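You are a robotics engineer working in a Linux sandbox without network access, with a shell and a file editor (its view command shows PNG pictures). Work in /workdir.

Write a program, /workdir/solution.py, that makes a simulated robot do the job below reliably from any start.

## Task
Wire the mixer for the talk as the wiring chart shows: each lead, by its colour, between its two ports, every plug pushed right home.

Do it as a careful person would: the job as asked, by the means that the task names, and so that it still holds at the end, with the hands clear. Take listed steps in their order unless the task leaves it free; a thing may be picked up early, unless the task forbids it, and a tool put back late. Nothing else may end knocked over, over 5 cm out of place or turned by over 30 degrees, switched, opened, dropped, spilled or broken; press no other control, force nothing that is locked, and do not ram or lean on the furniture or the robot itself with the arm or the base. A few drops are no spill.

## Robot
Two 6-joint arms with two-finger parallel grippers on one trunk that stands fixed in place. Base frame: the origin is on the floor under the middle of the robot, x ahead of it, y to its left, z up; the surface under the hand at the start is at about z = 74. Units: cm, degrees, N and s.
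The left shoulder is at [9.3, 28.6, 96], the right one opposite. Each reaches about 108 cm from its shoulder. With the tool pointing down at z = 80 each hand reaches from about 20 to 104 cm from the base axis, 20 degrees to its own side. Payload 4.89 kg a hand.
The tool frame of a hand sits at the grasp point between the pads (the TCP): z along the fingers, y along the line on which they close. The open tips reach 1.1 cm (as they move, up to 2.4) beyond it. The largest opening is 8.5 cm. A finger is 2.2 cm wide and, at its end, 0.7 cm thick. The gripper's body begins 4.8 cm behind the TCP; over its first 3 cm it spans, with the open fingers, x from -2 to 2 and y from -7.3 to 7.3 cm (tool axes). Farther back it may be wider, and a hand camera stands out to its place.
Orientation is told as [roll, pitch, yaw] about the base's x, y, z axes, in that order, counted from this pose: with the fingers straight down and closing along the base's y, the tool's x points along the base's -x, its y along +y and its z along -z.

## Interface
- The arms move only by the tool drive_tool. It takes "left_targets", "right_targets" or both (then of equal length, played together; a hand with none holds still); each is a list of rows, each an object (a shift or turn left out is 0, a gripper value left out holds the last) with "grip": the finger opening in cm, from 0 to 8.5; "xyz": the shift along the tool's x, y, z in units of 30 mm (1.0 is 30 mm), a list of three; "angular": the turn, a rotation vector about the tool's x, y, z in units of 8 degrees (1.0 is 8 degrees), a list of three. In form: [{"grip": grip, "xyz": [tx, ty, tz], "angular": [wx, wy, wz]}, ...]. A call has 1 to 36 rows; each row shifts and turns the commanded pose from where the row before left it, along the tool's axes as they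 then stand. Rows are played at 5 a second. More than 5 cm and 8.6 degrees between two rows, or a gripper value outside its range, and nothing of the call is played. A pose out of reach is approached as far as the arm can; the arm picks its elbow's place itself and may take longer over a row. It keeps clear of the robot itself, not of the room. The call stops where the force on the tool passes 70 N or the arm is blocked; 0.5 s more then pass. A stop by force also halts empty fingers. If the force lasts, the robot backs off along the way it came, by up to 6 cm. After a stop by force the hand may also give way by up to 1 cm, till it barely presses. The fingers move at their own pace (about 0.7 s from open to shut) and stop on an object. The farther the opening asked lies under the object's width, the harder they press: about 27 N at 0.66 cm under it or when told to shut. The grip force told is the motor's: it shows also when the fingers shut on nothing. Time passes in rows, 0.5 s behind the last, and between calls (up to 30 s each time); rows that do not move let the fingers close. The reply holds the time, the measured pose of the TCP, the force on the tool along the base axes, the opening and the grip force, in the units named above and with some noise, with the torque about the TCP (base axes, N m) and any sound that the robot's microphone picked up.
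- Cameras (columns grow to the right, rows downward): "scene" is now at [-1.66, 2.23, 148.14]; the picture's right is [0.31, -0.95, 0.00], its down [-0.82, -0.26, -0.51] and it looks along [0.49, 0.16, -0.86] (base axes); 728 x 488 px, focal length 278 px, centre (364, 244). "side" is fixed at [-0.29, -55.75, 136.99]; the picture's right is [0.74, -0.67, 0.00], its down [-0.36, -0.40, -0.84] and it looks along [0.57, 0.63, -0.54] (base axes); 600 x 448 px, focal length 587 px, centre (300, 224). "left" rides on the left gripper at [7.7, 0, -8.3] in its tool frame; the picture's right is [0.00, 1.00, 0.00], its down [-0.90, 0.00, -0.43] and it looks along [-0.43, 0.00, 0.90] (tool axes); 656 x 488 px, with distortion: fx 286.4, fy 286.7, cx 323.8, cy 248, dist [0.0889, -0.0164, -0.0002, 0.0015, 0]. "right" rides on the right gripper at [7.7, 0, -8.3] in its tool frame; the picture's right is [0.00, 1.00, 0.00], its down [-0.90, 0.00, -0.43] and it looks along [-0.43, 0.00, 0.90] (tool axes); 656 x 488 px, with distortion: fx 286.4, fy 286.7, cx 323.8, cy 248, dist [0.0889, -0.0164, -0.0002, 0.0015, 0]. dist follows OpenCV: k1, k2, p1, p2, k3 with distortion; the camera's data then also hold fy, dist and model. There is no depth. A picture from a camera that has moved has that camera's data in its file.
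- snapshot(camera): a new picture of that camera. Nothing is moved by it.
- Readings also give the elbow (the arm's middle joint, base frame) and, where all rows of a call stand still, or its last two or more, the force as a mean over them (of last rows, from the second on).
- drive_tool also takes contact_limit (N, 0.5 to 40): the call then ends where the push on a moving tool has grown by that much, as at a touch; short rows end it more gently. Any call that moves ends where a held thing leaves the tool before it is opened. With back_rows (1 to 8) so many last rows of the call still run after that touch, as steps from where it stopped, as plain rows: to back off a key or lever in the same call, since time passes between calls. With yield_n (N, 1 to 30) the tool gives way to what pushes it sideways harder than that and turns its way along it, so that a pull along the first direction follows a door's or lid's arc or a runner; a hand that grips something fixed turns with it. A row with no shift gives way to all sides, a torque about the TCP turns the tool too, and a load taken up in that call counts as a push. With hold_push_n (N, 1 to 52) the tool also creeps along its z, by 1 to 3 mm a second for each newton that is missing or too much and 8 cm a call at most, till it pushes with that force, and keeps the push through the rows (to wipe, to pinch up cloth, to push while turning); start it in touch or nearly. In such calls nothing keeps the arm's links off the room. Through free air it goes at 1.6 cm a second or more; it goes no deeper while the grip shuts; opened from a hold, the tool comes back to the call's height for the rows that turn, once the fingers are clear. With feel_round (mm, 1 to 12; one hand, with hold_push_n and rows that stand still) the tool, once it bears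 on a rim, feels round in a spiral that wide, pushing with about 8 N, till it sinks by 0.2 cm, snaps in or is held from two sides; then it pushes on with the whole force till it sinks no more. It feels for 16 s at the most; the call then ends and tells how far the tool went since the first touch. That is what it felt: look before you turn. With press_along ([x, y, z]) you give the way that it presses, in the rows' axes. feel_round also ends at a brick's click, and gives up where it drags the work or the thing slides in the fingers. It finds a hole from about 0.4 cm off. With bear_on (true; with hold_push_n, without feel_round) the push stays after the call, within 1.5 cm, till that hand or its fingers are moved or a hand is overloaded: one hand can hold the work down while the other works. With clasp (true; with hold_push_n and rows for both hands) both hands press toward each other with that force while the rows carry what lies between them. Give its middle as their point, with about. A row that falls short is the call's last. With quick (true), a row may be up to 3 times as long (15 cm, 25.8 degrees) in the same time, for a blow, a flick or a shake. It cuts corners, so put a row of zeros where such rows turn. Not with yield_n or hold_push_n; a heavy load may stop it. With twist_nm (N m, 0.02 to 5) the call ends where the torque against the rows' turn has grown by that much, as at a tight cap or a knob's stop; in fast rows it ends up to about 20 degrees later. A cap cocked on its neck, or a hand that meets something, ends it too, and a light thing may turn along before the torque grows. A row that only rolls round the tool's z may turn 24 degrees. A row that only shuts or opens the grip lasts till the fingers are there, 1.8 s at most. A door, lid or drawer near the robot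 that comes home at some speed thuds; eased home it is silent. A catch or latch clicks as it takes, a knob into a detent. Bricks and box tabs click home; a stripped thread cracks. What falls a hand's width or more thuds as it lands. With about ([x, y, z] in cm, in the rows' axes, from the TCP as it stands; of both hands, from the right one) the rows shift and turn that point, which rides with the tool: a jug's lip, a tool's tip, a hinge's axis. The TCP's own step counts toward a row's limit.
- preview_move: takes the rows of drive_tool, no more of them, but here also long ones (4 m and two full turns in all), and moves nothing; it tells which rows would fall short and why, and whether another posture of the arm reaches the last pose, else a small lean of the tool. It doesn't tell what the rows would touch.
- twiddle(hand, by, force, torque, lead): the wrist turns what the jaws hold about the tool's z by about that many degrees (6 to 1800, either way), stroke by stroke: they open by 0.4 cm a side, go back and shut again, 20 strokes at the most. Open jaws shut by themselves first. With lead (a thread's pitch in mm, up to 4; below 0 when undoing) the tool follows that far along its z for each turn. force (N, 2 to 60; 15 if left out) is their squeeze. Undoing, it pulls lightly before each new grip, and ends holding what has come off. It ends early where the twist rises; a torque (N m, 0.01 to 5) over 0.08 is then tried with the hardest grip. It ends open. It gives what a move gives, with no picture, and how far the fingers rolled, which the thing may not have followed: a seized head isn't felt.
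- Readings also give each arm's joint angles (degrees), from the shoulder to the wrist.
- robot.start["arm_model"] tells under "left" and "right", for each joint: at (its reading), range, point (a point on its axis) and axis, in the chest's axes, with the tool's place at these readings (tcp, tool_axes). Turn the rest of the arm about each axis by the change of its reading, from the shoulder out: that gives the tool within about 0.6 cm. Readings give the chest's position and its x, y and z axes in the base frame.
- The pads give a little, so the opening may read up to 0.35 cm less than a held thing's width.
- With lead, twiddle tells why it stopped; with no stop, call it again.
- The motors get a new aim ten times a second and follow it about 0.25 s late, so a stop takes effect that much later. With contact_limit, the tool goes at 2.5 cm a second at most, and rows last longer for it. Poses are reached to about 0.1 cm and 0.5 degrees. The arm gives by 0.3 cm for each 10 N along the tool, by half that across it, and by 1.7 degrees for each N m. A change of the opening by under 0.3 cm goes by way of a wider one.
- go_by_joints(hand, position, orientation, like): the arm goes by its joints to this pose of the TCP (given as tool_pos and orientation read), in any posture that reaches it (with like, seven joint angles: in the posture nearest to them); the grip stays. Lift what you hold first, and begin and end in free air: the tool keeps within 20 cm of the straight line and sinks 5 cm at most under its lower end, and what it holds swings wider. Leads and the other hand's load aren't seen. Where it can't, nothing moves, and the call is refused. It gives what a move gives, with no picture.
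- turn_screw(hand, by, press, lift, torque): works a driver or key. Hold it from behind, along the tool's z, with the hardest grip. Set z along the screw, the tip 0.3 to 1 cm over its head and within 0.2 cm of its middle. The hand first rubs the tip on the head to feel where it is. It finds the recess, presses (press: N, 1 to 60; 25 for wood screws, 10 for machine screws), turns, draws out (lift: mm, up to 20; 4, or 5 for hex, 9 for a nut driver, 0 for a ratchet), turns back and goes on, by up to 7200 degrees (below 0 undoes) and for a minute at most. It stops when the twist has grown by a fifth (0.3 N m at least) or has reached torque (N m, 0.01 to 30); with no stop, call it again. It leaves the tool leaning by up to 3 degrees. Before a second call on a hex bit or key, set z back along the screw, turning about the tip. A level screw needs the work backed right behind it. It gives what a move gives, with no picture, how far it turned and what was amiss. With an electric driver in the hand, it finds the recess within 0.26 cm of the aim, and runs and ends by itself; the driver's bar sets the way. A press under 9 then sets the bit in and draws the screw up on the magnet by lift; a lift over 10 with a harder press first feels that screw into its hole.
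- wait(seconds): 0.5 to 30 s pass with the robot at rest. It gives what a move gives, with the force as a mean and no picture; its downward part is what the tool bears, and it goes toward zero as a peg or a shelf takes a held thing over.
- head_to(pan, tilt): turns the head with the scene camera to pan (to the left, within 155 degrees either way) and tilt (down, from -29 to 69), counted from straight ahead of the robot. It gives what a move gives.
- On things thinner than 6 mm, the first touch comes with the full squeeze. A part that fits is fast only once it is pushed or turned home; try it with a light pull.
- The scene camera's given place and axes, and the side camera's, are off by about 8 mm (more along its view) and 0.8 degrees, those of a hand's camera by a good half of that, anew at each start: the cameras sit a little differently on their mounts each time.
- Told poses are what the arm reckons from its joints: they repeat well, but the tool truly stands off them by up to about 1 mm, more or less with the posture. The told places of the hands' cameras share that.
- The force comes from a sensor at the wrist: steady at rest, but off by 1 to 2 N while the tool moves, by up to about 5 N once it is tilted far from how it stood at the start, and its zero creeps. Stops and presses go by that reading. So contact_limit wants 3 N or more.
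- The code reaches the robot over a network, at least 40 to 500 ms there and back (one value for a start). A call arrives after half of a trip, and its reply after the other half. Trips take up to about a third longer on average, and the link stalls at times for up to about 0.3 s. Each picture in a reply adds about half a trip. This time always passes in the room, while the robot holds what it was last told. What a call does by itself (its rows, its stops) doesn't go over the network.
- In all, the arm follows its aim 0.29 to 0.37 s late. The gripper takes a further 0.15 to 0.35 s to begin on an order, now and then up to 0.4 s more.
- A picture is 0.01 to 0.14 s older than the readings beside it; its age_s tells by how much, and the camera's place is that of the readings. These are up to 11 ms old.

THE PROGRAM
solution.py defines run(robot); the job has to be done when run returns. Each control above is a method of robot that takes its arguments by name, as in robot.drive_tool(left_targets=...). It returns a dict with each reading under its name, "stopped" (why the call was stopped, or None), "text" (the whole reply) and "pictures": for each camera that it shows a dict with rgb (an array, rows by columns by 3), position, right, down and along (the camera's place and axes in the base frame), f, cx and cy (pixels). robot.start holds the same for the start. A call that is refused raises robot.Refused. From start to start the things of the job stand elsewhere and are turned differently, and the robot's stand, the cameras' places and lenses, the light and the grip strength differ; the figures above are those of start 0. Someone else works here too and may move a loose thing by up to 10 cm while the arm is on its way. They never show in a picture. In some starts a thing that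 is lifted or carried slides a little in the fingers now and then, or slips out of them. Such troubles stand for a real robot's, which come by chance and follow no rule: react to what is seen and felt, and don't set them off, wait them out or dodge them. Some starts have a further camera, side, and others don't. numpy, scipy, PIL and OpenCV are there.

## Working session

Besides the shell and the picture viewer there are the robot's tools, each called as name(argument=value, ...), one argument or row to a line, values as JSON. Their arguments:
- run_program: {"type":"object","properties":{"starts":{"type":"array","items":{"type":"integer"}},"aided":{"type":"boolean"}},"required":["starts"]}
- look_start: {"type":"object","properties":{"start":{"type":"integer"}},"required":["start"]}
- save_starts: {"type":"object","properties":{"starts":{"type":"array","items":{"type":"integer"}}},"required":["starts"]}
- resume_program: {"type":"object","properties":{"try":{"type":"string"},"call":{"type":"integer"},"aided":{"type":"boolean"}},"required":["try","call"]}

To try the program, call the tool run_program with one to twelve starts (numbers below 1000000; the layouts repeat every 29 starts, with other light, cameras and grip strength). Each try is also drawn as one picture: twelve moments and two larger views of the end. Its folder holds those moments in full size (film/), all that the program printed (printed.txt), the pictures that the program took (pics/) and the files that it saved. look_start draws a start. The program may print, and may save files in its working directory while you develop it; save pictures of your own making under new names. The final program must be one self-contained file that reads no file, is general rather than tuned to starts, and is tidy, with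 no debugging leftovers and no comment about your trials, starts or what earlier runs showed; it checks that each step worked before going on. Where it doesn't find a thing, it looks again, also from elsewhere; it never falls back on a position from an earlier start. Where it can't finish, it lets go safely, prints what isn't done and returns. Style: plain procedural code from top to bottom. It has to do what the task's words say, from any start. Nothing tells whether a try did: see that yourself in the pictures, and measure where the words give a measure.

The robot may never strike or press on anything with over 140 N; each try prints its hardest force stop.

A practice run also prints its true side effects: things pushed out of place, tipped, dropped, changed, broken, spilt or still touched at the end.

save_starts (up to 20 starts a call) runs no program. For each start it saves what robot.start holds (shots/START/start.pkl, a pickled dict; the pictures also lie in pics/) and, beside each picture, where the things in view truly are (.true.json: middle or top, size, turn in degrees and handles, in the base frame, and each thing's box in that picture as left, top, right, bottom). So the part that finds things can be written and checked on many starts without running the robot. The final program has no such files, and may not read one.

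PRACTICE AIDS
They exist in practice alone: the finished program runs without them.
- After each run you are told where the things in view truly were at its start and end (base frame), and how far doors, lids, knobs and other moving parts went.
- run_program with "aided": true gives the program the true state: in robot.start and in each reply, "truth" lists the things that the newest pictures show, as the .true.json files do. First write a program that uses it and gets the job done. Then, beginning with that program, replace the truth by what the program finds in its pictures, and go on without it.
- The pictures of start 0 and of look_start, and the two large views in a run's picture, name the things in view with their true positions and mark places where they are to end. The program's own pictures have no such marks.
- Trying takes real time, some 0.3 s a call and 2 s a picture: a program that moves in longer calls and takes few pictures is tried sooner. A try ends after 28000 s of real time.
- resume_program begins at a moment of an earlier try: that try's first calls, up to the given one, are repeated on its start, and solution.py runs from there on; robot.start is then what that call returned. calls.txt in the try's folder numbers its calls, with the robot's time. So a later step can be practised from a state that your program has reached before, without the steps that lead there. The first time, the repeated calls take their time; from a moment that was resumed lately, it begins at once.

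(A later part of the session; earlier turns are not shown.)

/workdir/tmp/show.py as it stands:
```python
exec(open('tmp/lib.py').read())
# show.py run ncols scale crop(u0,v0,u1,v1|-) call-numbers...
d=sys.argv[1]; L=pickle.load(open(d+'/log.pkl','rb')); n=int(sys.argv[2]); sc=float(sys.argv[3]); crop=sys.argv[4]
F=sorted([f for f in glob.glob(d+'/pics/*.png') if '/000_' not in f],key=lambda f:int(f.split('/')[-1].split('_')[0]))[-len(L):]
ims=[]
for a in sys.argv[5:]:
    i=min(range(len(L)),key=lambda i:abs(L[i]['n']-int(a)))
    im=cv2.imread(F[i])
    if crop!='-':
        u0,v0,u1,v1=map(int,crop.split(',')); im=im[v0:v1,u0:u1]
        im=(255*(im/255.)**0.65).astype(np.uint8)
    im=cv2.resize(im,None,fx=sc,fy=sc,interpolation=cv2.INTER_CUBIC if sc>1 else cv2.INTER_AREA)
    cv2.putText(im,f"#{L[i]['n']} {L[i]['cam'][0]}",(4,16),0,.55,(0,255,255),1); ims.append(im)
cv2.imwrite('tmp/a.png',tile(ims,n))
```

run_program(
  starts=[216,223,224,225,226,227,228,229,230,231],
  aided=false,
)

```text
start 216: the program ran to its end; ended at 2664 s after 1253 calls; force stops 0; side effects: none; picture: runs/020_start216/film.png
truly, at the start (base frame, cm): yellow lead middle [62.0, 14.2, 74.2]; yellow plug middle [66.8, 40.1, 74.6], turned 8.0 degrees; yellow plug middle [57.0, -11.7, 74.6], turned 164.0 degrees; red lead middle [34.9, -0.2, 74.3]; red plug middle [32.5, 27.1, 74.7], turned -142.0 degrees; red plug middle [37.3, -27.5, 74.7], turned -68.0 degrees; blue lead middle [53.1, -8.8, 74.3]; blue plug middle [52.1, 18.6, 74.7], turned -153.0 degrees; blue plug middle [53.9, -36.1, 74.7], turned -8.0 degrees; green lead middle [43.1, -7.7, 74.3]; green plug middle [43.5, 19.7, 74.7], turned -170.0 degrees; green plug middle [42.6, -35.1, 74.7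], turned -173.0 degrees; white lead middle [49.8, 5.8, 74.3]; white plug middle [47.3, 32.2, 74.6], turned -178.0 degrees; white plug middle [49.5, -20.6, 74.6], turned 4.0 degrees; host microphone middle [66.1, 28.0, 84.7], turned -90.0 degrees
truly, at the end (base frame, cm): yellow lead middle [62.3, 14.2, 74.3]; yellow plug middle [66.7, 40.1, 74.6], turned -97.0 degrees; yellow plug middle [58.2, -11.9, 74.6], turned 166.0 degrees; red lead middle [46.6, 16.1, 76.0]; red plug middle [60.4, 28.1, 78.4], turned -103.0 degrees; red plug middle [60.0, 2.8, 78.3], turned 93.0 degrees; blue lead middle [45.2, 4.6, 75.8]; blue plug middle [57.6, 17.0, 78.4], turned 166.0 degrees; blue plug middle [59.8, -1.7, 78.3], turned -118.0 degrees; green lead middle [44.3, -13.9, 76.0]; green plug middle [59.5, -6.2, 78.3], turned 86.0 degrees; green plug middle [57.9, -22.6, 78.3], turned -157.0 degrees; white lead middle [45.1, -24.8, 76.3]; white plug middle [58.4, -10.6, 78.3], turned 87.0 degrees; white plug middle [56.4, -36.5, 78.3], turned -166.0 degrees; label middle [49.8, -80.0, 81.5], turned -90.0 degrees
yellow lead: the yellow lead is caught
yellow lead: the yellow plug and its cable lie out of reach of the fingers
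yellow lead: the yellow plug does not lie where it can be taken
yellow lead: the yellow plug and its cable lie out of reach of the fingers
yellow lead: the yellow plug does not lie where it can be taken
yellow lead: the yellow plug and its cable lie out of reach of the fingers
yellow lead: the yellow plug does not lie where it can be taken
yellow lead: the yellow plug and its cable lie out of reach of the fingers
yellow lead: the yellow plug does not lie where it can be taken
yellow lead: the yellow plug and its cable lie out of reach of the fingers
yellow lead: the yellow plug does not lie where it can be taken
yellow lead: the yellow plug and its cable lie out of reach of the fingers
yellow lead: the yellow plug does not lie where it can be taken
yellow lead: the yellow plug and its cable lie out of reach of the fingers
yellow lead: the yellow plug does not lie where it can be taken
yellow lead: the yellow plug and its cable lie out of reach of the fingers
yellow lead: the yellow plug does not lie where it can be taken
yellow lead: the yellow plug and its cable lie out of reach of the fingers
yellow lead: the yellow plug is not where it was seen
yellow lead: the yellow plug is not where it was seen
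yellow lead: the yellow plug is not where it was seen
yellow lead: the yellow plug is not where it was seen
yellow lead: the yellow plug is not where it was seen
yellow lead: the yellow plug is not where it was seen
yellow lead: the yellow plug does not lie where it can be taken
yellow lead: the yellow plug and its cable lie out of reach of the fingers
yellow lead: the yellow plug does not lie where it can be taken
yellow lead: the yellow plug and its cable lie out of reach of the fingers
yellow lead: the yellow plug does not lie where it can be taken
yellow lead: the yellow plug and its cable lie out of reach of the fingers
yellow lead: the yellow plug is not where it was seen
yellow lead: the yellow plug is not where it was seen
yellow lead: the yellow plug is not where it was seen
yellow lead: the yellow plug is not where it was seen
yellow lead: the yellow plug is not where it was seen
yellow lead: the yellow plug is not where it was seen
Not done: the yellow lead is not in the battery pack.
Not done: the yellow lead is not in DC IN of the mixer.

start 223: the program ran to its end; ended at 1288 s after 652 calls; force stops 0; side effects: none; picture: runs/020_start223/film.png
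truly, at the start (base frame, cm): yellow lead middle [42.4, 6.5, 74.3]; yellow plug middle [45.5, 32.7, 74.6], turned -173.0 degrees; yellow plug middle [39.4, -19.6, 74.6], turned -168.0 degrees; red lead middle [32.3, 8.2, 74.3]; red plug middle [36.6, 35.3, 74.7], turned -155.0 degrees; red plug middle [28.1, -18.9, 74.7], turned -108.0 degrees; blue lead middle [43.6, -4.8, 74.3]; blue plug middle [44.8, 22.1, 74.7], turned -68.0 degrees; blue plug middle [41.1, -31.4, 74.7], turned -94.0 degrees; green lead middle [32.9, -13.5, 74.3]; green plug middle [34.6, 13.9, 74.7], turned 175.0 degrees; green plug middle [33.0, -40.9, 74.7], turned 0.0 degrees; white lead middle [42.4, -15.5, 74.4]; white plug middle [36.1, 9.9, 74.6], turned -165.0 degrees; white plug middle [41.7, -41.3, 74.6], turned -16.0 degrees; headphone amplifier middle [53.3, -21.5, 78.5], turned -84.0 degrees
truly, at the end (base frame, cm): yellow lead middle [37.3, 21.5, 76.0]; yellow plug middle [48.4, 38.1, 78.3], turned 24.0 degrees; yellow plug middle [49.4, 7.0, 78.3], turned -134.0 degrees; red lead middle [35.5, 14.5, 75.7]; red plug middle [47.5, 28.1, 78.3], turned -4.0 degrees; red plug middle [50.4, 2.5, 78.3], turned 116.0 degrees; blue lead middle [36.6, 2.5, 75.6]; blue plug middle [49.5, 15.5, 78.3], turned -21.0 degrees; blue plug middle [50.4, -2.0, 78.3], turned -149.0 degrees; green lead middle [35.4, -14.0, 77.4]; green plug middle [50.4, -6.5, 78.3], turned 91.0 degrees; green plug middle [49.1, -21.9, 78.3], turned 95.0 degrees; white lead middle [37.1, -26.7, 76.5]; white plug middle [49.6, -11.0, 78.3], turned -90.0 degrees; white plug middle [47.7, -36.9, 78.3], turned 93.0 degrees; label middle [39.8, -80.0, 81.5], turned -90.0 degrees
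yellow lead: the yellow plug does not lie where it can be taken
yellow lead: the fingers came down on something at the yellow plug
All five leads are wired as the chart shows.

start 224: the program ran to its end; ended at 1846 s after 876 calls; force stops 0; side effects: none; picture: runs/020_start224/film.png
truly, at the start (base frame, cm): yellow lead middle [44.8, 10.5, 74.3]; yellow plug middle [44.7, 36.8, 74.6], turned 18.0 degrees; yellow plug middle [43.7, -15.8, 74.6], turned -3.0 degrees; red lead middle [33.1, -12.3, 74.3]; red plug middle [28.8, 14.8, 74.7], turned 0.0 degrees; red plug middle [37.2, -39.4, 74.7], turned -134.0 degrees; blue lead middle [42.0, -5.1, 74.3]; blue plug middle [40.2, 22.1, 74.7], turned -148.0 degrees; blue plug middle [41.0, -32.4, 74.7], turned -11.0 degrees; green lead middle [35.5, 9.1, 74.3]; green plug middle [35.1, 36.3, 74.7], turned -172.0 degrees; green plug middle [35.7, -18.1, 74.7], turned -2.0 degrees; white lead middle [35.9, -4.7, 74.4]; white plug middle [36.0, 20.0, 74.6], turned 22.0 degrees; white plug middle [26.8, -28.9, 74.6], turned 169.0 degrees; guest microphone middle [53.1, 16.0, 84.6], turned -84.0 degrees
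truly, at the end (base frame, cm): yellow lead middle [42.3, 16.1, 78.0]; yellow plug middle [48.5, 37.9, 78.3], turned 50.0 degrees; yellow plug middle [49.3, 6.2, 78.3], turned -86.0 degrees; red lead middle [41.9, 9.1, 78.1]; red plug middle [49.6, 26.8, 78.3], turned 9.0 degrees; red plug middle [50.3, 1.9, 78.3], turned 161.0 degrees; blue lead middle [35.8, 2.5, 75.6]; blue plug middle [47.5, 15.4, 78.3], turned 46.0 degrees; blue plug middle [50.2, -2.6, 78.3], turned 180.0 degrees; green lead middle [35.9, -16.1, 75.6]; green plug middle [50.1, -7.1, 78.3], turned 89.0 degrees; green plug middle [49.4, -21.8, 78.3], turned 145.0 degrees; white lead middle [37.3, -10.9, 76.4]; white plug middle [49.2, -11.6, 78.3], turned -92.0 degrees; white plug middle [21.8, -26.1, 74.6], turned 153.0 degrees; label middle [39.8, -80.0, 81.5], turned -90.0 degrees
red lead: the fingers came down on something at the red plug
white lead: the right hand did not get to [22.0, -27.0, 89.0]
white lead: the right hand did not get to [22.0, -27.0, 89.0]
white lead: the right hand did not get to [22.0, -27.0, 89.0]
white lead: the right hand did not get to [22.0, -27.0, 89.0]
white lead: the right hand did not get to [22.0, -27.0, 89.0]
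white lead: the right hand did not get to [22.0, -27.0, 89.0]
white lead: the white lead is caught
white lead: the left hand has no way to [11.0, -42.0, 85.0]
white lead: the right hand did not get to [22.0, -25.0, 89.0]
white lead: the white plug does not lie where it can be taken
white lead: the left hand has no way to [11.0, -41.0, 85.0]
white lead: the right hand did not get to [22.0, -25.0, 89.0]
white lead: the right hand did not get to [22.0, -25.0, 89.0]
white lead: the white plug does not lie where it can be taken
white lead: the white plug does not lie where it can be taken
white lead: the left hand has no way to [11.0, -42.0, 85.0]
white lead: the right hand did not get to [22.0, -25.0, 89.0]
white lead: the white plug does not lie where it can be taken
Not done: the white lead is not in the video camera.

start 225: the program ran to its end; ended at 1132 s after 569 calls; force stops 0; side effects: none; picture: runs/020_start225/film.png
truly, at the start (base frame, cm): yellow lead middle [50.9, 14.4, 74.3]; yellow plug middle [53.2, 40.6, 74.6], turned 171.0 degrees; yellow plug middle [48.4, -11.9, 74.6], turned 2.0 degrees; red lead middle [35.9, 21.1, 74.3]; red plug middle [33.7, 48.5, 74.7], turned -142.0 degrees; red plug middle [38.0, -6.2, 74.7], turned -68.0 degrees; blue lead middle [53.7, 2.4, 74.3]; blue plug middle [55.1, 29.8, 74.7], turned -162.0 degrees; blue plug middle [52.1, -24.9, 74.7], turned -8.0 degrees; green lead middle [38.7, 11.9, 74.3]; green plug middle [36.5, 39.2, 74.7], turned -165.0 degrees; green plug middle [40.8, -15.4, 74.7], turned -167.0 degrees; white lead middle [42.5, 14.7, 74.3]; white plug middle [40.1, 41.2, 74.6], turned -172.0 degrees; white plug middle [44.8, -11.8, 74.6], turned -169.0 degrees; host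 microphone middle [64.1, 37.5, 84.6], turned -83.0 degrees
truly, at the end (base frame, cm): yellow lead middle [45.4, 30.3, 75.9]; yellow plug middle [56.0, 46.8, 78.3], turned 60.0 degrees; yellow plug middle [58.5, 16.9, 78.3], turned -148.0 degrees; red lead middle [45.0, 24.2, 75.9]; red plug middle [58.5, 36.8, 78.3], turned -12.0 degrees; red plug middle [59.3, 12.4, 78.3], turned -168.0 degrees; blue lead middle [45.2, 15.0, 75.6]; blue plug middle [58.9, 26.0, 78.3], turned 30.0 degrees; blue plug middle [59.1, 7.9, 78.3], turned -93.0 degrees; green lead middle [44.2, -4.7, 75.8]; green plug middle [58.9, 3.4, 78.3], turned 133.0 degrees; green plug middle [58.3, -12.6, 78.3], turned -149.0 degrees; white lead middle [45.3, -13.7, 76.0]; white plug middle [57.9, -1.1, 78.3], turned -92.0 degrees; white plug middle [58.4, -26.5, 78.3], turned -111.0 degrees; label middle [49.8, -70.0, 81.5], turned -90.0 degrees
All five leads are wired as the chart shows.

start 226: the program ran to its end; ended at 1079 s after 574 calls; force stops 0; side effects: none; picture: runs/020_start226/film.png
truly, at the start (base frame, cm): yellow lead middle [50.5, -1.0, 74.3]; yellow plug middle [50.6, 25.3, 74.6], turned -171.0 degrees; yellow plug middle [52.7, -27.2, 74.6], turned -30.0 degrees; red lead middle [39.0, -13.6, 74.3]; red plug middle [39.2, 13.8, 74.7], turned -147.0 degrees; red plug middle [38.6, -41.0, 74.7], turned -73.0 degrees; blue lead middle [52.3, -9.6, 74.3]; blue plug middle [54.5, 17.3, 74.7], turned -61.0 degrees; blue plug middle [50.1, -36.0, 74.7], turned -124.0 degrees; green lead middle [41.7, -2.7, 74.3]; green plug middle [40.0, 24.7, 74.7], turned -166.0 degrees; green plug middle [43.3, -30.0, 74.7], turned -168.0 degrees;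 white lead middle [44.9, -16.9, 74.3]; white plug middle [43.6, 9.7, 74.6], turned -174.0 degrees; white plug middle [46.0, -43.5, 74.6], turned -171.0 degrees; video camera middle [64.1, -44.3, 80.3], turned -91.0 degrees
truly, at the end (base frame, cm): yellow lead middle [45.4, 15.3, 75.9]; yellow plug middle [54.0, 33.1, 78.3], turned -28.0 degrees; yellow plug middle [59.4, 2.0, 78.3], turned -97.0 degrees; red lead middle [46.1, 9.7, 75.9]; red plug middle [59.2, 22.5, 78.3], turned 45.0 degrees; red plug middle [60.4, -2.5, 78.3], turned 178.0 degrees; blue lead middle [47.0, 4.9, 75.8]; blue plug middle [59.9, 11.3, 78.3], turned 65.0 degrees; blue plug middle [60.4, -7.0, 78.3], turned 90.0 degrees; green lead middle [45.8, -19.4, 75.8]; green plug middle [60.4, -11.5, 78.3], turned -6.0 degrees; green plug middle [60.1, -26.4, 78.3], turned 113.0 degrees; white lead middle [46.3, -29.3, 76.1]; white plug middle [59.6, -16.0, 78.3], turned -90.0 degrees; white plug middle [58.7, -41.3, 78.3], turned -92.0 degrees; label middle [49.8, -85.0, 81.5], turned -90.0 degrees
red lead: the fingers did not shut on the red lead alone
All five leads are wired as the chart shows.

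start 227: the program ran to its end; ended at 1307 s after 601 calls; force stops 0; side effects: none; picture: runs/020_start227/film.png
truly, at the start (base frame, cm): yellow lead middle [40.7, 1.1, 74.4]; yellow plug middle [40.8, 27.1, 74.6], turned -166.0 degrees; yellow plug middle [38.4, -24.8, 74.6], turned 4.0 degrees; red lead middle [32.9, -17.2, 74.3]; red plug middle [26.4, 9.3, 74.7], turned -130.0 degrees; red plug middle [39.4, -43.7, 74.7], turned -69.0 degrees; blue lead middle [47.0, -6.0, 74.3]; blue plug middle [47.4, 21.4, 74.7], turned -160.0 degrees; blue plug middle [46.4, -33.4, 74.7], turned -6.0 degrees; green lead middle [31.4, -8.8, 74.3]; green plug middle [30.2, 18.5, 74.7], turned -150.0 degrees; green plug middle [32.4, -36.2, 74.7], turned -146.0 degrees; white lead middle [40.6, -8.5, 74.3]; white plug middle [38.4, 17.9, 74.6], turned -165.0 degrees; white plug middle [42.7, -35.0, 74.6], turned -161.0 degrees; host microphone middle [55.4, 22.0, 84.6], turned -94.0 degrees
truly, at the end (base frame, cm): yellow lead middle [34.4, 14.3, 75.8]; yellow plug middle [42.5, 31.3, 78.3], turned 102.0 degrees; yellow plug middle [49.4, 2.0, 78.3], turned -144.0 degrees; red lead middle [36.5, 10.5, 76.0]; red plug middle [49.9, 22.4, 78.3], turned 70.0 degrees; red plug middle [50.4, -2.5, 78.3], turned -154.0 degrees; blue lead middle [36.0, -0.1, 75.7]; blue plug middle [49.0, 11.7, 78.3], turned -69.0 degrees; blue plug middle [50.4, -7.0, 78.3], turned -90.0 degrees; green lead middle [35.7, -19.6, 76.0]; green plug middle [50.4, -11.5, 78.3], turned 90.0 degrees; green plug middle [50.0, -26.5, 78.3], turned -143.0 degrees; white lead middle [38.4, -30.8, 76.2]; white plug middle [49.6, -16.0, 78.3], turned 90.0 degrees;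 white plug middle [48.3, -39.8, 78.3], turned 177.0 degrees; label middle [39.8, -85.0, 81.5], turned -90.0 degrees
All five leads are wired as the chart shows.

start 228: the program ran to its end; ended at 1141 s after 624 calls; force stops 0; side effects: none; picture: runs/020_start228/film.png
truly, at the start (base frame, cm): yellow lead middle [41.7, 11.1, 74.4]; yellow plug middle [39.9, 37.2, 74.6], turned 3.0 degrees; yellow plug middle [41.0, -14.9, 74.6], turned -1.0 degrees; red lead middle [25.5, 4.3, 74.3]; red plug middle [27.9, 31.6, 74.7], turned -152.0 degrees; red plug middle [23.0, -23.0, 74.7], turned -78.0 degrees; blue lead middle [45.1, 5.0, 74.3]; blue plug middle [44.5, 32.4, 74.7], turned -159.0 degrees; blue plug middle [45.5, -22.4, 74.7], turned -3.0 degrees; green lead middle [35.7, -3.2, 74.3]; green plug middle [32.8, 23.7, 74.7], turned -162.0 degrees; green plug middle [40.0, -29.8, 74.7], turned -13.0 degrees; white lead middle [39.5, -9.6, 74.3]; white plug middle [43.4, 16.5, 74.6], turned 140.0 degrees; white plug middle [34.7, -35.7, 74.6], turned 165.0 degrees; video camera middle [53.7, -33.0, 80.3], turned -84.0 degrees
truly, at the end (base frame, cm): yellow lead middle [37.0, 27.6, 75.7]; yellow plug middle [49.0, 44.0, 78.3], turned 3.0 degrees; yellow plug middle [47.3, 12.7, 78.3], turned -103.0 degrees; red lead middle [35.7, 21.4, 75.9]; red plug middle [50.2, 33.5, 78.3], turned -48.0 degrees; red plug middle [48.4, 8.3, 78.3], turned -139.0 degrees; blue lead middle [34.5, 12.3, 75.7]; blue plug middle [48.7, 22.7, 78.3], turned 65.0 degrees; blue plug middle [48.5, 3.8, 78.3], turned 133.0 degrees; green lead middle [34.1, -8.2, 77.5]; green plug middle [48.6, -0.7, 78.3], turned 91.0 degrees; green plug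 middle [48.1, -16.2, 78.3], turned 126.0 degrees; white lead middle [35.4, -20.7, 76.2]; white plug middle [47.8, -5.3, 78.3], turned -169.0 degrees; white plug middle [47.1, -30.9, 78.3], turned 156.0 degrees; label middle [39.8, -75.0, 81.5], turned -90.0 degrees
yellow lead: the yellow plug slipped out of the fingers
blue lead: the blue lead is caught
All five leads are wired as the chart shows.

start 229: the program ran to its end; ended at 1348 s after 607 calls; force stops 0; side effects: none; picture: runs/020_start229/film.png
truly, at the start (base frame, cm): yellow lead middle [46.4, 12.2, 74.3]; yellow plug middle [45.5, 38.6, 74.6], turned 178.0 degrees; yellow plug middle [47.2, -14.1, 74.6], turned 11.0 degrees; red lead middle [35.6, 9.7, 74.3]; red plug middle [40.6, 36.7, 74.7], turned -156.0 degrees; red plug middle [30.6, -17.2, 74.7], turned -95.0 degrees; blue lead middle [51.5, -3.3, 74.3]; blue plug middle [51.3, 24.1, 74.7], turned -158.0 degrees; blue plug middle [51.6, -30.7, 74.7], turned -5.0 degrees; green lead middle [42.2, -13.8, 74.3]; green plug middle [37.7, 13.2, 74.7], turned -161.0 degrees; green plug middle [46.6, -40.8, 74.7], turned -164.0 degrees; white lead middle [43.0, -2.6, 74.3]; white plug middle [41.4, 23.8, 74.6], turned 67.0 degrees; white plug middle [47.1, -28.9, 74.6], turned 159.0 degrees; guest microphone middle [61.0, 17.0, 84.6], turned -90.0 degrees
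truly, at the end (base frame, cm): yellow lead middle [39.0, 22.8, 75.8]; yellow plug middle [51.4, 7.6, 78.3], turned -171.0 degrees; red lead middle [39.3, 15.3, 75.8]; red plug middle [53.5, 27.7, 78.3], turned 45.0 degrees; red plug middle [52.7, 3.1, 78.3], turned -87.0 degrees; blue lead middle [40.0, 7.0, 75.7]; blue plug middle [55.4, 17.0, 78.3], turned -19.0 degrees; blue plug middle [52.9, -1.4, 78.3], turned -87.0 degrees; green lead middle [40.0, -17.2, 77.4]; green plug middle [53.2, -5.9, 78.3], turned 165.0 degrees; green plug middle [54.3, -20.7, 78.3], turned 138.0 degrees; white lead middle [40.1, -22.5, 76.9]; white plug middle [52.6, -10.4, 78.3], turned -87.0 degrees; white plug middle [53.9, -34.4, 78.3], turned -124.0 degrees; label middle [44.8, -80.0, 81.5], turned -90.0 degrees; label feeder middle [49.1, -80.0, 77.7], turned -90.0 degrees
All five leads are wired as the chart shows.

start 230: the program ran to its end; ended at 2832 s after 1626 calls; force stops 0; side effects: none; picture: runs/020_start230/film.png
truly, at the start (base frame, cm): yellow lead middle [47.0, 10.6, 74.3]; yellow plug middle [46.1, 36.9, 74.6], turned 180.0 degrees; yellow plug middle [47.7, -15.8, 74.6], turned -89.0 degrees; red lead middle [36.2, 9.1, 74.3]; red plug middle [31.7, 36.1, 74.7], turned -11.0 degrees; red plug middle [39.8, -17.8, 74.7], turned 179.0 degrees; blue lead middle [55.2, 8.0, 74.3]; blue plug middle [54.9, 35.4, 74.7], turned -158.0 degrees; blue plug middle [55.4, -19.4, 74.7], turned -4.0 degrees; green lead middle [37.8, 0.5, 74.3]; green plug middle [40.7, 27.7, 74.7], turned -157.0 degrees; green plug middle [34.7, -26.7, 74.7], turned -172.0 degrees; white lead middle [48.5, -2.7, 74.3]; white plug middle [52.6, 23.6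, 74.6], turned 171.0 degrees; white plug middle [44.3, -29.0, 74.6], turned 141.0 degrees; headphone amplifier middle [64.3, -17.5, 78.5], turned -85.0 degrees
truly, at the end (base frame, cm): yellow lead middle [46.3, 25.6, 75.7]; yellow plug middle [57.5, 41.9, 78.2], turned 15.0 degrees; yellow plug middle [58.3, 11.4, 78.2], turned -179.0 degrees; red lead middle [45.0, 18.8, 75.9]; red plug middle [58.1, 31.9, 78.3], turned 23.0 degrees; red plug middle [59.3, 6.9, 78.3], turned 173.0 degrees; blue lead middle [45.9, 11.0, 75.7]; blue plug middle [60.4, 22.0, 78.3], turned 53.0 degrees; blue plug middle [59.2, 2.4, 78.3], turned -91.0 degrees; green lead middle [45.8, -14.1, 77.8]; green plug middle [59.2, -2.1, 78.3], turned 89.0 degrees; green plug middle [59.0, -18.0, 78.3], turned 153.0 degrees; white lead middle [39.0, -14.1, 74.8]; white plug middle [58.2, -6.6, 78.3], turned 89.0 degrees; white plug middle [27.3, -20.8, 70.3], turned -174.0 degrees; label middle [49.8, -75.0, 81.5], turned -90.0 degrees
white lead: the white plug did not go home
white lead: the white plug did not go home
white lead: the white plug did not go home
white lead: the white plug did not go home
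white lead: the white plug did not go home
white lead: the white plug did not go home
white lead: the white plug did not go home
white lead: the white plug sits askew in the fingers
white lead: the white plug does not lie where it can be taken
white lead: the fingers came down on something at the white plug
white lead: the white plug did not go home
white lead: the white plug is not where it was seen
white lead: the fingers came down on something at the white plug
white lead: the white plug does not lie where it can be taken
white lead: the white plug did not go home
white lead: the white plug does not lie where it can be taken
white lead: the fingers came down on something at the white plug
white lead: the white plug is not where it was seen
Not done: the white lead is not in the video camera.

start 231: the program ran to its end; ended at 1010 s after 516 calls; force stops 0; side effects: none; picture: runs/020_start231/film.png
truly, at the start (base frame, cm): yellow lead middle [46.5, 0.4, 74.3]; yellow plug middle [46.6, 26.7, 74.6], turned 141.0 degrees; yellow plug middle [44.8, -25.9, 74.6], turned 12.0 degrees; red lead middle [30.3, -12.5, 74.3]; red plug middle [30.9, 14.9, 74.7], turned -148.0 degrees; red plug middle [29.6, -39.9, 74.7], turned -74.0 degrees; blue lead middle [48.0, -15.0, 74.3]; blue plug middle [49.3, 12.4, 74.7], turned -152.0 degrees; blue plug middle [46.7, -42.4, 74.7], turned -10.0 degrees; green lead middle [36.0, -17.6, 74.3]; green plug middle [35.5, 9.8, 74.7], turned -168.0 degrees; green plug middle [36.5, -45.0, 74.7], turned -171.0 degrees; white lead middle [42.6, -10.4, 74.3]; white plug middle [42.4, 16.2, 74.6], turned -176.0 degrees; white plug middle [42.5, -37.0, 74.6], turned -173.0 degrees; headphone amplifier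 middle [59.6, -30.5, 78.5], turned -89.0 degrees
truly, at the end (base frame, cm): yellow lead middle [39.0, 11.7, 75.8]; yellow plug middle [50.2, 29.3, 78.3], turned 23.0 degrees; yellow plug middle [50.5, -2.8, 78.3], turned -157.0 degrees; red lead middle [39.1, 6.9, 75.9]; red plug middle [53.1, 18.7, 78.3], turned 49.0 degrees; red plug middle [51.6, -7.3, 78.3], turned -127.0 degrees; blue lead middle [39.5, -2.7, 75.7]; blue plug middle [55.4, 7.0, 78.3], turned 59.0 degrees; blue plug middle [51.6, -11.8, 78.3], turned -164.0 degrees; green lead middle [38.2, -23.8, 76.4]; green plug middle [51.7, -16.3, 78.3], turned -157.0 degrees; green plug middle [54.1, -30.5, 78.3], turned -145.0 degrees; white lead middle [40.2, -34.7, 76.2]; white plug middle [51.0, -20.8, 78.3], turned -123.0 degrees; white plug middle [54.6, -46.0, 78.3], turned -103.0 degrees; video camera middle [61.0, -48.7, 80.3], turned -90.0 degrees
All five leads are wired as the chart shows.
```

```bash
cd /workdir && wc -l solution.py && ls runs | tail -10 && grep "white white (\| port white\|inhand white\|TROUBLE\|drawn\|calibrate" runs/020_start230/notes.txt | cut -c1-290 | head -42
```

```text
1340 solution.py
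020_start216
020_start223
020_start224
020_start225
020_start226
020_start227
020_start228
020_start229
020_start230
020_start231
[62s #29] calibrate right [-0.53, -0.07, -0.14] [0.14, 0.19, 0.03] z 78.36 n {'mixer': 38, 'yellow': 1, 'red': 3, 'blue': 6, 'green': 7, 'white': 4} res 0.13 0.55
[90s #46] calibrate left [-0.26, 0.54, 0.27] [0.15, -0.07, 0.2] z 78.17 n {'mixer': 41, 'yellow': 4, 'red': 4, 'blue': 8, 'green': 5, 'white': 2} res 0.17 0.67
[693s #398] drawn out [41.78, -59.89, 92.15, -89.93, 15.5, -0.1] None [41.72, -60.01, 92.05, -90.28, 15.2, -0.29]
[707s #400] port white white [59.93, -30.59, 78.36] -6.54 moved [-0.07, 0.15, 0.19]
[713s #402] inhand white right raw [-1.37, 3.27, -2.5, 2.57] clear [0.17000000178813934, 0.10999999940395355] change [0.1, -0.09, -0.11, 0.84]
[746s #439] white white (0.0, 0.0) stuck -1.82:-0(0,0)[0.01,0.03] -1.60:-0(1,0)[-0.05,-0.02] -1.48:-0(0,-0)[-0.01,0.00] -1.30:-0(1,0)[0.03,-0.01] -1.14:-1(1,-0)[-0.05,-0.01] -0.93:1(-1,-0) -0.82:2(-1,0) -0.70:4(0,0) -0.49:2(1,1) -0.41:3(-1,1) -0.29:7(-1,3) -0.29:7(-1,3) -0.24:9(-0,4) -0.20
[752s #445] TROUBLE white white the white plug did not go home
[800s #467] port white white [57.52, -30.38, 78.36] -2.44 moved [-2.42, 0.21, 0.0]
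[803s #469] port white white [57.51, -30.37, 78.36] -2.03 moved [-0.01, 0.01, 0.0]
[809s #471] inhand white right raw [-0.16, 3.96, 0.8, 3.83] clear [0.17000000178813934, 0.10999999940395355] change [0.12, 0.01, -0.15, 0.29]
[839s #505] white white (0.0, 0.0) stuck -1.86:-0(0,0)[-0.05,-0.02] -1.67:-0(-0,0)[-0.02,-0.02] -1.53:-0(0,0)[0.03,-0.01] -1.29:-0(0,1)[-0.04,-0.03] -1.19:0(-0,0)[-0.02,-0.03] -1.00:-0(0,0) -0.81:1(-2,2) -0.72:3(-2,0) -0.65:4(-2,1) -0.42:3(0,1) -0.36:4(2,2) -0.28:6(0,4) -0.21:8(-0,5) -0.03
[844s #509] TROUBLE white white the white plug did not go home
[906s #532] drawn out [33.77, -59.91, 91.97, -89.92, 15.1, 0.29] None [33.8, -59.9, 91.88, -89.9, 14.8, 0.39]
[999s #588] port white white [54.98, -30.32, 78.36] 3.24 moved [-2.53, 0.05, 0.0]
[1002s #590] port white white [54.96, -30.29, 78.36] 3.49 moved [-0.02, 0.03, 0.0]
[1008s #592] inhand white right raw [-0.63, 5.84, -0.21, 5.44] clear [0.17000000178813934, 0.10999999940395355] change [0.18, -0.02, -0.22, 0.67]
[1040s #629] white white (0.0, 0.0) stuck -1.90:-0(0,0)[-0.04,0.02] -1.70:0(0,-0)[-0.05,0.00] -1.56:-0(-0,0)[-0.02,0.02] -1.33:-0(-0,-0)[-0.02,0.03] -1.24:0(-0,-0)[-0.01,0.01] -1.12:3(-0,2)[0.02,-0.03] -1.10:5(-1,2)[0.03,-0.03] -1.00:8(-1,4) -0.62:3(-0,3) -0.45:3(-1,1) -0.41:5(-1,1) -0.36:
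[1045s #633] TROUBLE white white the white plug did not go home
[1098s #657] port white white [53.08, -30.44, 78.36] 8.84 moved [-1.89, -0.15, 0.0]
[1101s #659] port white white [53.06, -30.42, 78.36] 9.13 moved [-0.02, 0.02, 0.0]
[1106s #661] inhand white right raw [-0.12, 5.37, 0.8, 6.38] clear [0.17000000178813934, 0.10000000149011612] change [0.19, 0.01, -0.21, -0.49]
[1139s #698] white white (0.0, 0.0) stuck -1.79:-0(0,0)[0.00,-0.11] -1.69:0(0,-0)[0.01,-0.00] -1.51:0(-0,-0)[-0.00,-0.04] -1.37:0(0,0)[-0.02,-0.00] -1.17:1(-0,-0)[0.00,0.02] -1.07:2(0,1) -0.88:2(1,2) -0.74:4(1,3) -0.57:4(0,3) -0.46:5(-0,2) -0.39:6(0,4) -0.37:7(0,4) -0.30:9(0,5) -0.14:9(0,4
[1144s #702] TROUBLE white white the white plug did not go home
[1198s #726] port white white [51.38, -30.55, 78.36] 10.18 moved [-1.68, -0.13, 0.0]
[1200s #728] port white white [51.36, -30.55, 78.36] 9.51 moved [-0.02, 0.0, 0.0]
[1206s #730] inhand white right raw [-0.29, 6.85, -1.28, 7.72] clear [0.17000000178813934, 0.11999999731779099] change [0.25, -0.04, -0.25, -0.17]
[1242s #771] white white (0.0, 0.0) stuck -1.81:-0(0,0)[-0.02,-0.07] -1.68:-0(-1,-1)[-0.00,0.04] -1.47:-0(-0,-1)[0.00,0.05] -1.26:-0(-1,-0)[-0.02,-0.07] -1.16:0(-1,-0)[0.01,0.05] -1.11:6(-1,2)[-0.01,0.03] -1.10:9(-1,3)[-0.01,0.01] -0.72:2(-1,4) -0.52:3(-1,-0) -0.37:3(-1,1) -0.25:6(-2,2) -0
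[1247s #775] TROUBLE white white the white plug did not go home
[1339s #817] port white white [50.17, -30.83, 78.36] 13.67 moved [-1.2, -0.29, 0.0]
[1345s #819] inhand white right raw [0.16, 6.75, 0.63, 8.27] clear [0.17000000178813934, 0.12999999523162842] change [0.25, 0.01, -0.26, -0.77]
[1378s #857] white white (0.0, 0.0) stuck -1.84:-0(0,0)[0.02,-0.02] -1.72:0(-0,0)[0.03,-0.03] -1.51:0(-0,-0)[0.01,-0.04] -1.32:0(-0,-0)[0.00,0.07] -1.22:1(-0,1)[-0.02,-0.01] -1.17:5(-0,2)[-0.01,0.00] -0.99:1(1,-1) -0.76:5(0,3) -0.55:2(0,4) -0.47:5(0,4) -0.47:5(-0,4) -0.33:8(-0,5) -0.20:9(0
[1384s #862] TROUBLE white white the white plug did not go home
[1439s #884] port white mixer [59.59, -6.67, 78.36] -0.3 moved [-0.07, -0.01, 0.0]
[1445s #886] inhand white right raw [-0.05, 1.65, 0.92, 1.29] clear [0.11999999731779099, 0.10000000149011612] change [0.04, 0.02, -0.07, 0.33]
[1626s #998] port white white [48.95, -31.18, 78.36] 20.06 moved [-1.22, -0.34, 0.0]
[1632s #1000] inhand white right raw [-0.48, 2.17, -0.03, 0.99] clear [0.17000000178813934, 0.11999999731779099] change [0.04, -0.01, -0.08, 1.05]
[1662s #1035] white white (0.0, 0.0) stuck -1.81:-0(0,0)[-0.02,0.02] -1.71:0(0,-0)[-0.03,0.00] -1.44:-0(-0,0)[0.02,0.03] -1.33:0(0,-0)[0.03,0.01] -1.13:0(0,0)[-0.01,0.01] -0.96:0(0,0) -0.85:1(-1,0) -0.74:3(0,3) -0.58:3(1,1) -0.42:3(-1,1) -0.32:6(1,2) -0.29:7(-2,3) -0.25:7(1,4) -0.03:8(1,4)
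[1668s #1040] TROUBLE white white the white plug did not go home
[1727s #1066] port white white [47.89, -31.48, 78.36] 24.21 moved [-1.06, -0.31, 0.0]
[1732s #1068] inhand white right raw [1.31, 12.84, 1.52, -2.32] clear [0.17000000178813934, 0.07999999821186066] change [-0.06, 0.04, -0.49, 12.54]
[1732s #1068] TROUBLE white white the white plug sits askew in the fingers
[1870s #1133] TROUBLE white white the white plug does not lie where it can be taken
```

```bash
cd /workdir && grep "white white (" runs/020_start230/notes.txt | head -3 | sed -E 's/\[[-0-9.,]+\]//g' | cut -c1-800; echo; grep -h "white white (.* home" runs/020_start2*/notes.txt | sed -E 's/\[[-0-9.,]+\]//g; s/.* (-0\.[5-9][0-9]:[^ ]+ -0\.[0-4])/\1/' | cut -c1-300; grep "^#4\(2[0-9]\|3[0-9]\|4[0-5]\) " runs/020_start230/replies.txt | sed -E 's/.*clock: ([0-9.]+).*right_tool_pos: (\[[^]]*\]).*right_ft_force: (\[[^]]*\]).*right_gripper_width: ([0-9.]+) \| right_grasp_force: ([0-9.]+).*head pan[^|]*(.*)/\1 \2 \3 \4 \5 \6/' | cut -c1-200
```

```text
[746s #439] white white (0.0, 0.0) stuck -1.82:-0(0,0) -1.60:-0(1,0) -1.48:-0(0,-0) -1.30:-0(1,0) -1.14:-1(1,-0) -0.93:1(-1,-0) -0.82:2(-1,0) -0.70:4(0,0) -0.49:2(1,1) -0.41:3(-1,1) -0.29:7(-1,3) -0.29:7(-1,3) -0.24:9(-0,4) -0.20:10(-0,4) -0.17:12(-1,5) 0.00:11(2,4) 0.16:13(1,5) 0.29:13(1,5) 0.36:15(1,6) 0.36:14(1,6) 0.40:16(1,8) 0.45:17(-0,7) 0.58:17(-1,8) 0.63:17(1,9) 0.65:16(0,8) 0.78:17(-2,9) 0.81:16(0,10) 0.87:16(0,9) 0.93:15(0,9) 0.96:17(1,9) 1.07:16(1,10) 1.21:17(-1,10) 1.26:17(0,11) 1.27:22(-1,13) 1.27:27(-3,14) 1.32:29(-2,14) turned [-0.03, -6.7, 0.1]
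[839s #505] white white (0.0, 0.0) stuck -1.86:-0(0,0) -1.67:-0(-0,0) -1.53:-0(0,0) -1.29:-0(0,1) -1.19:0(-0,0) -1.00:-0(0,0) -0.81:1(-2,2) -0.72:3(-2,0) -0.65:4(-2,1) -0.42:3(0,1) -0.36:4(2,2) -0.28:6(0,4) -0.21:8(-0,5) -0.03:8(1,6) 0.07:9(1,5) 0.32:8(0,3) 0.40:7(0,3) 0.40:11(0,7) 0.40:11(0,7) 0.42:12(-1,8) 0.67:9(1,6) 0.67:10(1,7) 0.81:9(-0,7) 0.83:9(1,7) 0.85:9(-0,8) 0.85:12(-1,9) 0.96:10(-0,9) 0.97:10(-1,10) 0.98:13(-1,10) 1.15:12(-1,10) 1.16:14(1,10) 1.41:13(0,13) 1.62:10(2,8) turned [0.01, -6.3, 0.31]
[1040s #629] white white (0.0, 0.0) stuck -1.90:-0(0,0) -1.70:0(0,-0) -1.56:-0(-0,0) -1.33:-0(-0,-0) -1.24:0(-0,-0) -1.12:3(-0,2) -1.10:5(-1,2) -1.00:8(-1,4) -0.62:3(-0,3) -0.45:3(-1,1) -0.41:5(-1,1) -0.36:6(-1,3) -0.30:7(-1,4) -0.12:8(1,4) 0.02:8(-0,4) 0.03:10(1,5) 0.15:10(1,6) 0.39:9(1,4) 0.39:10(-1,4) 0.39:10(1,7) 0.50:11(-0,7) 0.51:11(1,9) 0.71:12(1,7) 0.77:11(-1,8) 0.80:10(2,7) 0.81:13(-1,10) 0.83:14(1,9) 0.91:14(-1,11) 1.07:12(-1,7) 1.09:14(1,10) 1.30:13(-1,10) 1.42:13(1,10) 1.56:14(-0,10) 1.56:13(-1,10) 1.58:15(2,12) 1.80:14(-1,10) turned [-0.19, -4.4, 0.0]

-0.58:3(0,3) -0.49:6(-2,1) -0.48:6(-0,3) -0.39:9(0,5) -0.32:11(-2,5) -0.12:9(1,6) -0.01 SNAP 11 turned [0.14, -0.12, -0.29]
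-0.60:2(1,0) -0.43:3(1,2) -0.33:7(-1,3) -0.30:7(-1,3) -0.28:8(-0,5) -0.18:11(-1,8) 0.03:9(-1,6) 0.15 SNAP 13 turned [0.04, -0.23, 0.0]
-0.50:5(-1,2) -0.47:6(-2,5) -0.36:9(-1,5) -0.25:12(-1,7) -0.06:9(-0,5) 0.04 SNAP 14 turned [-0.12, -0.2, 0.39]
-0.58:3(-0,1) -0.47:5(-0,0) -0.40:5(1,3) -0.37:7(-1,6) -0.30:9(-0,4) -0.26:13(-0,7) -0.06:11(1,3) -0.06:15(0,8) 0.09:17(2,7) 0.26:15(2,5) 0.40:15(2,6) 0.41:17(0,8) 0.53:18(1,10) 1.05 SNAP 8 turned [0.18, 1.2, 0.19]
-0.63:4(4,0) -0.36:3(2,2) -0.29:4(1,1) -0.25:6(1,3) -0.19:7(1,6) -0.11:9(1,7) -0.05:11(-1,7) 0.29 SNAP 10 turned [0.02, -0.2, -0.29]
-0.51:4(1,3) -0.49:6(-0,5) -0.43:7(0,5) -0.35:10(0,7) -0.27:13(-2,6) -0.20:16(-0,7) 0.06 SNAP 14 turned [0.06, 0.3, -0.29]
-0.57:3(-1,2) -0.47:5(2,0) -0.45:5(0,2) -0.44:5(0,5) -0.31:9(-1,6) -0.27:12(-2,7) -0.14:11(1,6) 0.01:13(-1,6) 0.19 SNAP 14 turned [0.39, -1.71, 0.39]
-0.68:5(-1,3) -0.45:4(-0,2) -0.30:7(-0,3) -0.30:7(-0,3) -0.26:8(-0,6) -0.16:12(1,7) 0.01:9(1,6) 0.15 SNAP 10 turned [-0.03, -0.4, -0.19]
729.3 [57.62, -30.25, 80.19] [-13.4, 3.1, 5.3] 1.12 19.6 
730.1 [57.75, -30.26, 80.17] [-13.9, 2.6, 6.0] 1.12 19.8 
731.0 [57.84, -30.26, 80.11] [-15.4, 2.9, 6.8] 1.12 19.1 
731.8 [57.84, -30.26, 80.11] [-15.2, 2.8, 6.6] 1.12 20.0 
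732.7 [57.89, -30.26, 80.05] [-16.4, 3.2, 8.4] 1.12 20.1 
733.5 [57.96, -30.27, 80.02] [-18.3, 2.1, 7.7] 1.12 19.2 
734.4 [58.11, -30.29, 79.95] [-17.8, 1.5, 8.8] 1.12 19.7 
735.3 [58.17, -30.27, 79.9] [-17.5, 2.9, 9.8] 1.12 19.7 
736.1 [58.22, -30.3, 79.9] [-17.0, 2.5, 8.3] 1.12 19.5 
737.0 [58.35, -30.32, 79.86] [-17.6, 0.5, 10.0] 1.12 19.9 
737.9 [58.41, -30.32, 79.82] [-16.5, 2.2, 10.2] 1.12 19.6 
738.7 [58.49, -30.34, 79.79] [-17.3, 2.5, 9.5] 1.08 20.4 
739.5 [58.6, -30.37, 79.76] [-16.1, 2.4, 9.8] 1.08 20.3 
740.4 [58.66, -30.34, 79.75] [-17.5, 2.7, 9.8] 1.08 20.2 
741.2 [58.77, -30.36, 79.68] [-16.6, 2.6, 11.2] 1.08 19.9 
742.1 [58.91, -30.36, 79.6] [-17.5, 1.6, 10.5] 1.08 19.9 
742.9 [58.96, -30.36, 79.56] [-18.0, 2.5, 11.7] 1.08 20.0 
743.8 [58.97, -30.38, 79.54] [-22.5, 2.0, 13.3] 1.08 19.5 
744.6 [58.99, -30.37, 79.54] [-27.9, 0.8, 14.5] 1.08 19.9 
745.5 [59.04, -30.46, 79.54] [-29.6, 1.4, 14.9] 1.08 19.8 
746.3 [59.04, -30.47, 79.54] [-23.2, 1.5, 8.9] 1.08 19.8 
747.1 [59.05, -30.49, 79.54] [-16.0, 2.5, 3.7] 1.08 20.0 
748.0 [59.04, -30.49, 79.54] [-10.3, 1.7, 1.9] 1.08 19.8 
748.8 [59.03, -30.5, 79.53] [-3.6, 2.4, -1.9] 1.08 19.7 
749.7 [59.03, -30.49, 79.53] [-3.8, -0.5, 0.5] 1.08 20.3 
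752.2 [55.86, -30.15, 79.63] [6.3, -1.0, 1.3] 1.08 20.1 
```

```bash
cd /workdir && grep -n -i "sound\|heard\|snap\b\|click\|thud" runs/020_start230/replies.txt | sed -E 's/^[0-9]+:(#[0-9]+).*\| ([^|]*(snap|click|thud|heard)[^|]*).*/\1 \2/' | cut -c1-160; grep "^#4\(4[5-9]\|5[0-9]\) " runs/020_start230/replies.txt | sed -E 's/(#[0-9]+) drive_tool (\{[^}]*\}).*clock: ([0-9.]+).*right_tool_pos: (\[[^]]*\]).*right_orientation: (\[[^]]*\]).*right_ft_force: (\[[^]]*\]).*right_gripper_width: ([0-9.]+) \| right_grasp_force: ([0-9.]+).*/\1 \2 \3 \4 \5 \6 \7 \8/' | cut -c1-200; grep "^#4\(0[3-9]\|1[0-9]\|2[0-4]\) " runs/020_start230/replies.txt | sed -E 's/(#[0-9]+) drive_tool (\{[^}]*\}).*clock: ([0-9.]+).*right_tool_pos: (\[[^]]*\]).*right_orientation: (\[[^]]*\]).*right_ft_force: (\[[^]]*\]).*right_wrist_torque: (\[[^]]*\]).*right_gripper_width: ([0-9.]+) \| right_grasp_force: ([0-9.]+).*/\1 \4 \5 \6 \7/' | cut -c1-200;  python3 tmp/show.py runs/020_start230 3 0.8 - 400 402 446 467 471 510
```

```text
#103 heard: snap
#144 heard: snap
#207 heard: snap
#262 heard: snap
#312 heard: snap
#374 heard: snap
#565 heard: snap
#904 heard: snap
#953 heard: snap
#445 {'right_targets': 9} 752.2 [55.86, -30.15, 79.63] [0.1, -10.4, -6.5] [6.3, -1.0, 1.3] 1.08 20.1
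#447 {'right_targets': 7, 'contact_limit': 5.0} 757.9 [50.5, -32.91, 79.57] [-0.2, -15.2, -6.4] [-0.5, 0.9, 0.5] 1.08 19.9
#448 {'right_targets': 3, 'contact_limit': 5.0} 759.1 [50.8, -33.06, 78.33] [-0.2, -15.2, -6.4] [-0.9, 0.7, 0.6] 1.08 19.8
#449 {'right_targets': 17, 'contact_limit': 3.0} 762.9 [50.72, -33.08, 76.63] [0.5, -15.5, -6.6] [-0.6, 0.6, 0.8] 1.08 20.1
#450 {'right_targets': 1} 763.8 [50.75, -33.09, 76.75] [0.5, -15.6, -6.6] [-0.5, 0.5, 0.8] 1.08 19.3
#451 {'right_targets': 2} 765.2 [50.75, -33.08, 76.75] [0.5, -15.6, -6.6] [-0.8, 0.4, 0.6] 2.2 0.1
#452 {'right_targets': 9, 'contact_limit': 4.0} 771.6 [50.7, -33.04, 90.94] [0.5, -15.6, -6.6] [-0.6, 0.9, 0.4] 2.2 0.0
#453 {'right_targets': 5} 773.9 [45.86, -19.56, 101.93] [-0.3, -0.1, -0.1] [-0.5, -0.3, 0.1] 8.5 0.1
#455 {'right_targets': 5} 776.5 [49.29, -32.48, 88.57] [0.3, 0.4, -15.0] [-0.6, 0.0, 0.4] 8.5 0.1
#457 {'right_targets': 3} 779.4 [49.67, -32.48, 85.53] [-0.5, -15.2, -13.6] [-0.6, 0.5, 0.2] 1.85 0.0
#458 {'right_targets': 2} 780.5 [49.62, -32.51, 81.16] [-0.1, -15.0, -13.2] [-0.9, 0.6, 0.5] 1.85 0.3
#459 {'right_targets': 6, 'contact_limit': 5.0} 782.3 [49.73, -32.49, 78.19] [-0.1, -14.9, -13.7] [-1.0, 0.6, 0.8] 1.85 0.0
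#403 [55.66, -30.01, 80.46] [0.4, -15.8, -6.7] [-0.7, 0.4, 0.8] [-0.06, -0.05, -0.02]
#404 [55.64, -30.01, 80.46] [0.4, -15.8, -6.7] [-1.0, 0.3, 0.7] [-0.06, -0.1, -0.01]
#405 [55.85, -30.1, 80.42] [0.4, -15.7, -6.7] [-0.6, 0.8, 0.7] [-0.13, -0.03, -0.03]
#406 [55.98, -30.07, 80.44] [0.4, -15.7, -6.7] [-0.5, 0.7, 0.3] [-0.12, -0.04, -0.02]
#407 [56.16, -30.05, 80.43] [0.4, -15.7, -6.7] [-0.7, 0.8, 0.8] [-0.13, -0.05, -0.04]
#408 [56.31, -30.15, 80.43] [0.4, -15.7, -6.7] [-0.3, 0.8, 0.5] [-0.12, 0.0, -0.04]
#409 [56.52, -30.14, 80.44] [0.3, -15.7, -6.8] [-1.6, -0.5, 0.6] [-0.11, -0.07, -0.06]
#410 [56.63, -30.16, 80.45] [0.3, -15.7, -6.8] [-3.0, -0.2, 0.9] [-0.17, 0.01, -0.09]
#411 [56.75, -30.2, 80.46] [0.4, -15.6, -6.6] [-4.6, 1.1, 0.9] [-0.1, -0.02, -0.03]
#412 [56.95, -30.2, 80.45] [0.4, -15.8, -6.6] [-3.3, 1.3, 2.0] [-0.1, -0.09, 0.0]
#413 [57.04, -30.2, 80.46] [0.3, -15.6, -6.8] [-4.5, -0.7, 1.5] [-0.14, -0.02, -0.09]
#414 [57.16, -30.24, 80.45] [0.3, -15.6, -6.7] [-8.4, 0.4, 3.8] [-0.05, 0.0, -0.04]
#415 [57.16, -30.24, 80.45] [0.3, -15.6, -6.7] [-8.1, 0.5, 3.8] [-0.07, 0.02, -0.03]
#416 [57.21, -30.22, 80.4] [0.3, -15.6, -6.7] [-9.8, 1.2, 4.6] [-0.13, 0.0, -0.06]
#417 [57.25, -30.24, 80.32] [0.3, -15.5, -6.7] [-10.9, 1.0, 4.9] [-0.11, 0.0, -0.06]
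#418 [57.29, -30.23, 80.27] [0.3, -15.4, -6.7] [-13.1, 0.6, 5.7] [-0.1, 0.07, -0.06]
#419 [57.46, -30.25, 80.23] [0.4, -15.4, -6.6] [-12.0, 3.1, 4.7] [-0.11, 0.12, -0.02]
#420 [57.62, -30.25, 80.19] [0.4, -15.3, -6.6] [-13.4, 3.1, 5.3] [-0.09, 0.11, -0.02]
#421 [57.75, -30.26, 80.17] [0.4, -15.3, -6.6] [-13.9, 2.6, 6.0] [0.0, 0.16, 0.01]
#422 [57.84, -30.26, 80.11] [0.4, -14.8, -6.5] [-15.4, 2.9, 6.8] [-0.06, 0.12, -0.02]
#423 [57.84, -30.26, 80.11] [0.4, -14.8, -6.5] [-15.2, 2.8, 6.6] [-0.06, 0.12, -0.01]
#424 [57.89, -30.26, 80.05] [0.4, -14.7, -6.5] [-16.4, 3.2, 8.4] [-0.11, 0.19, -0.04]
```

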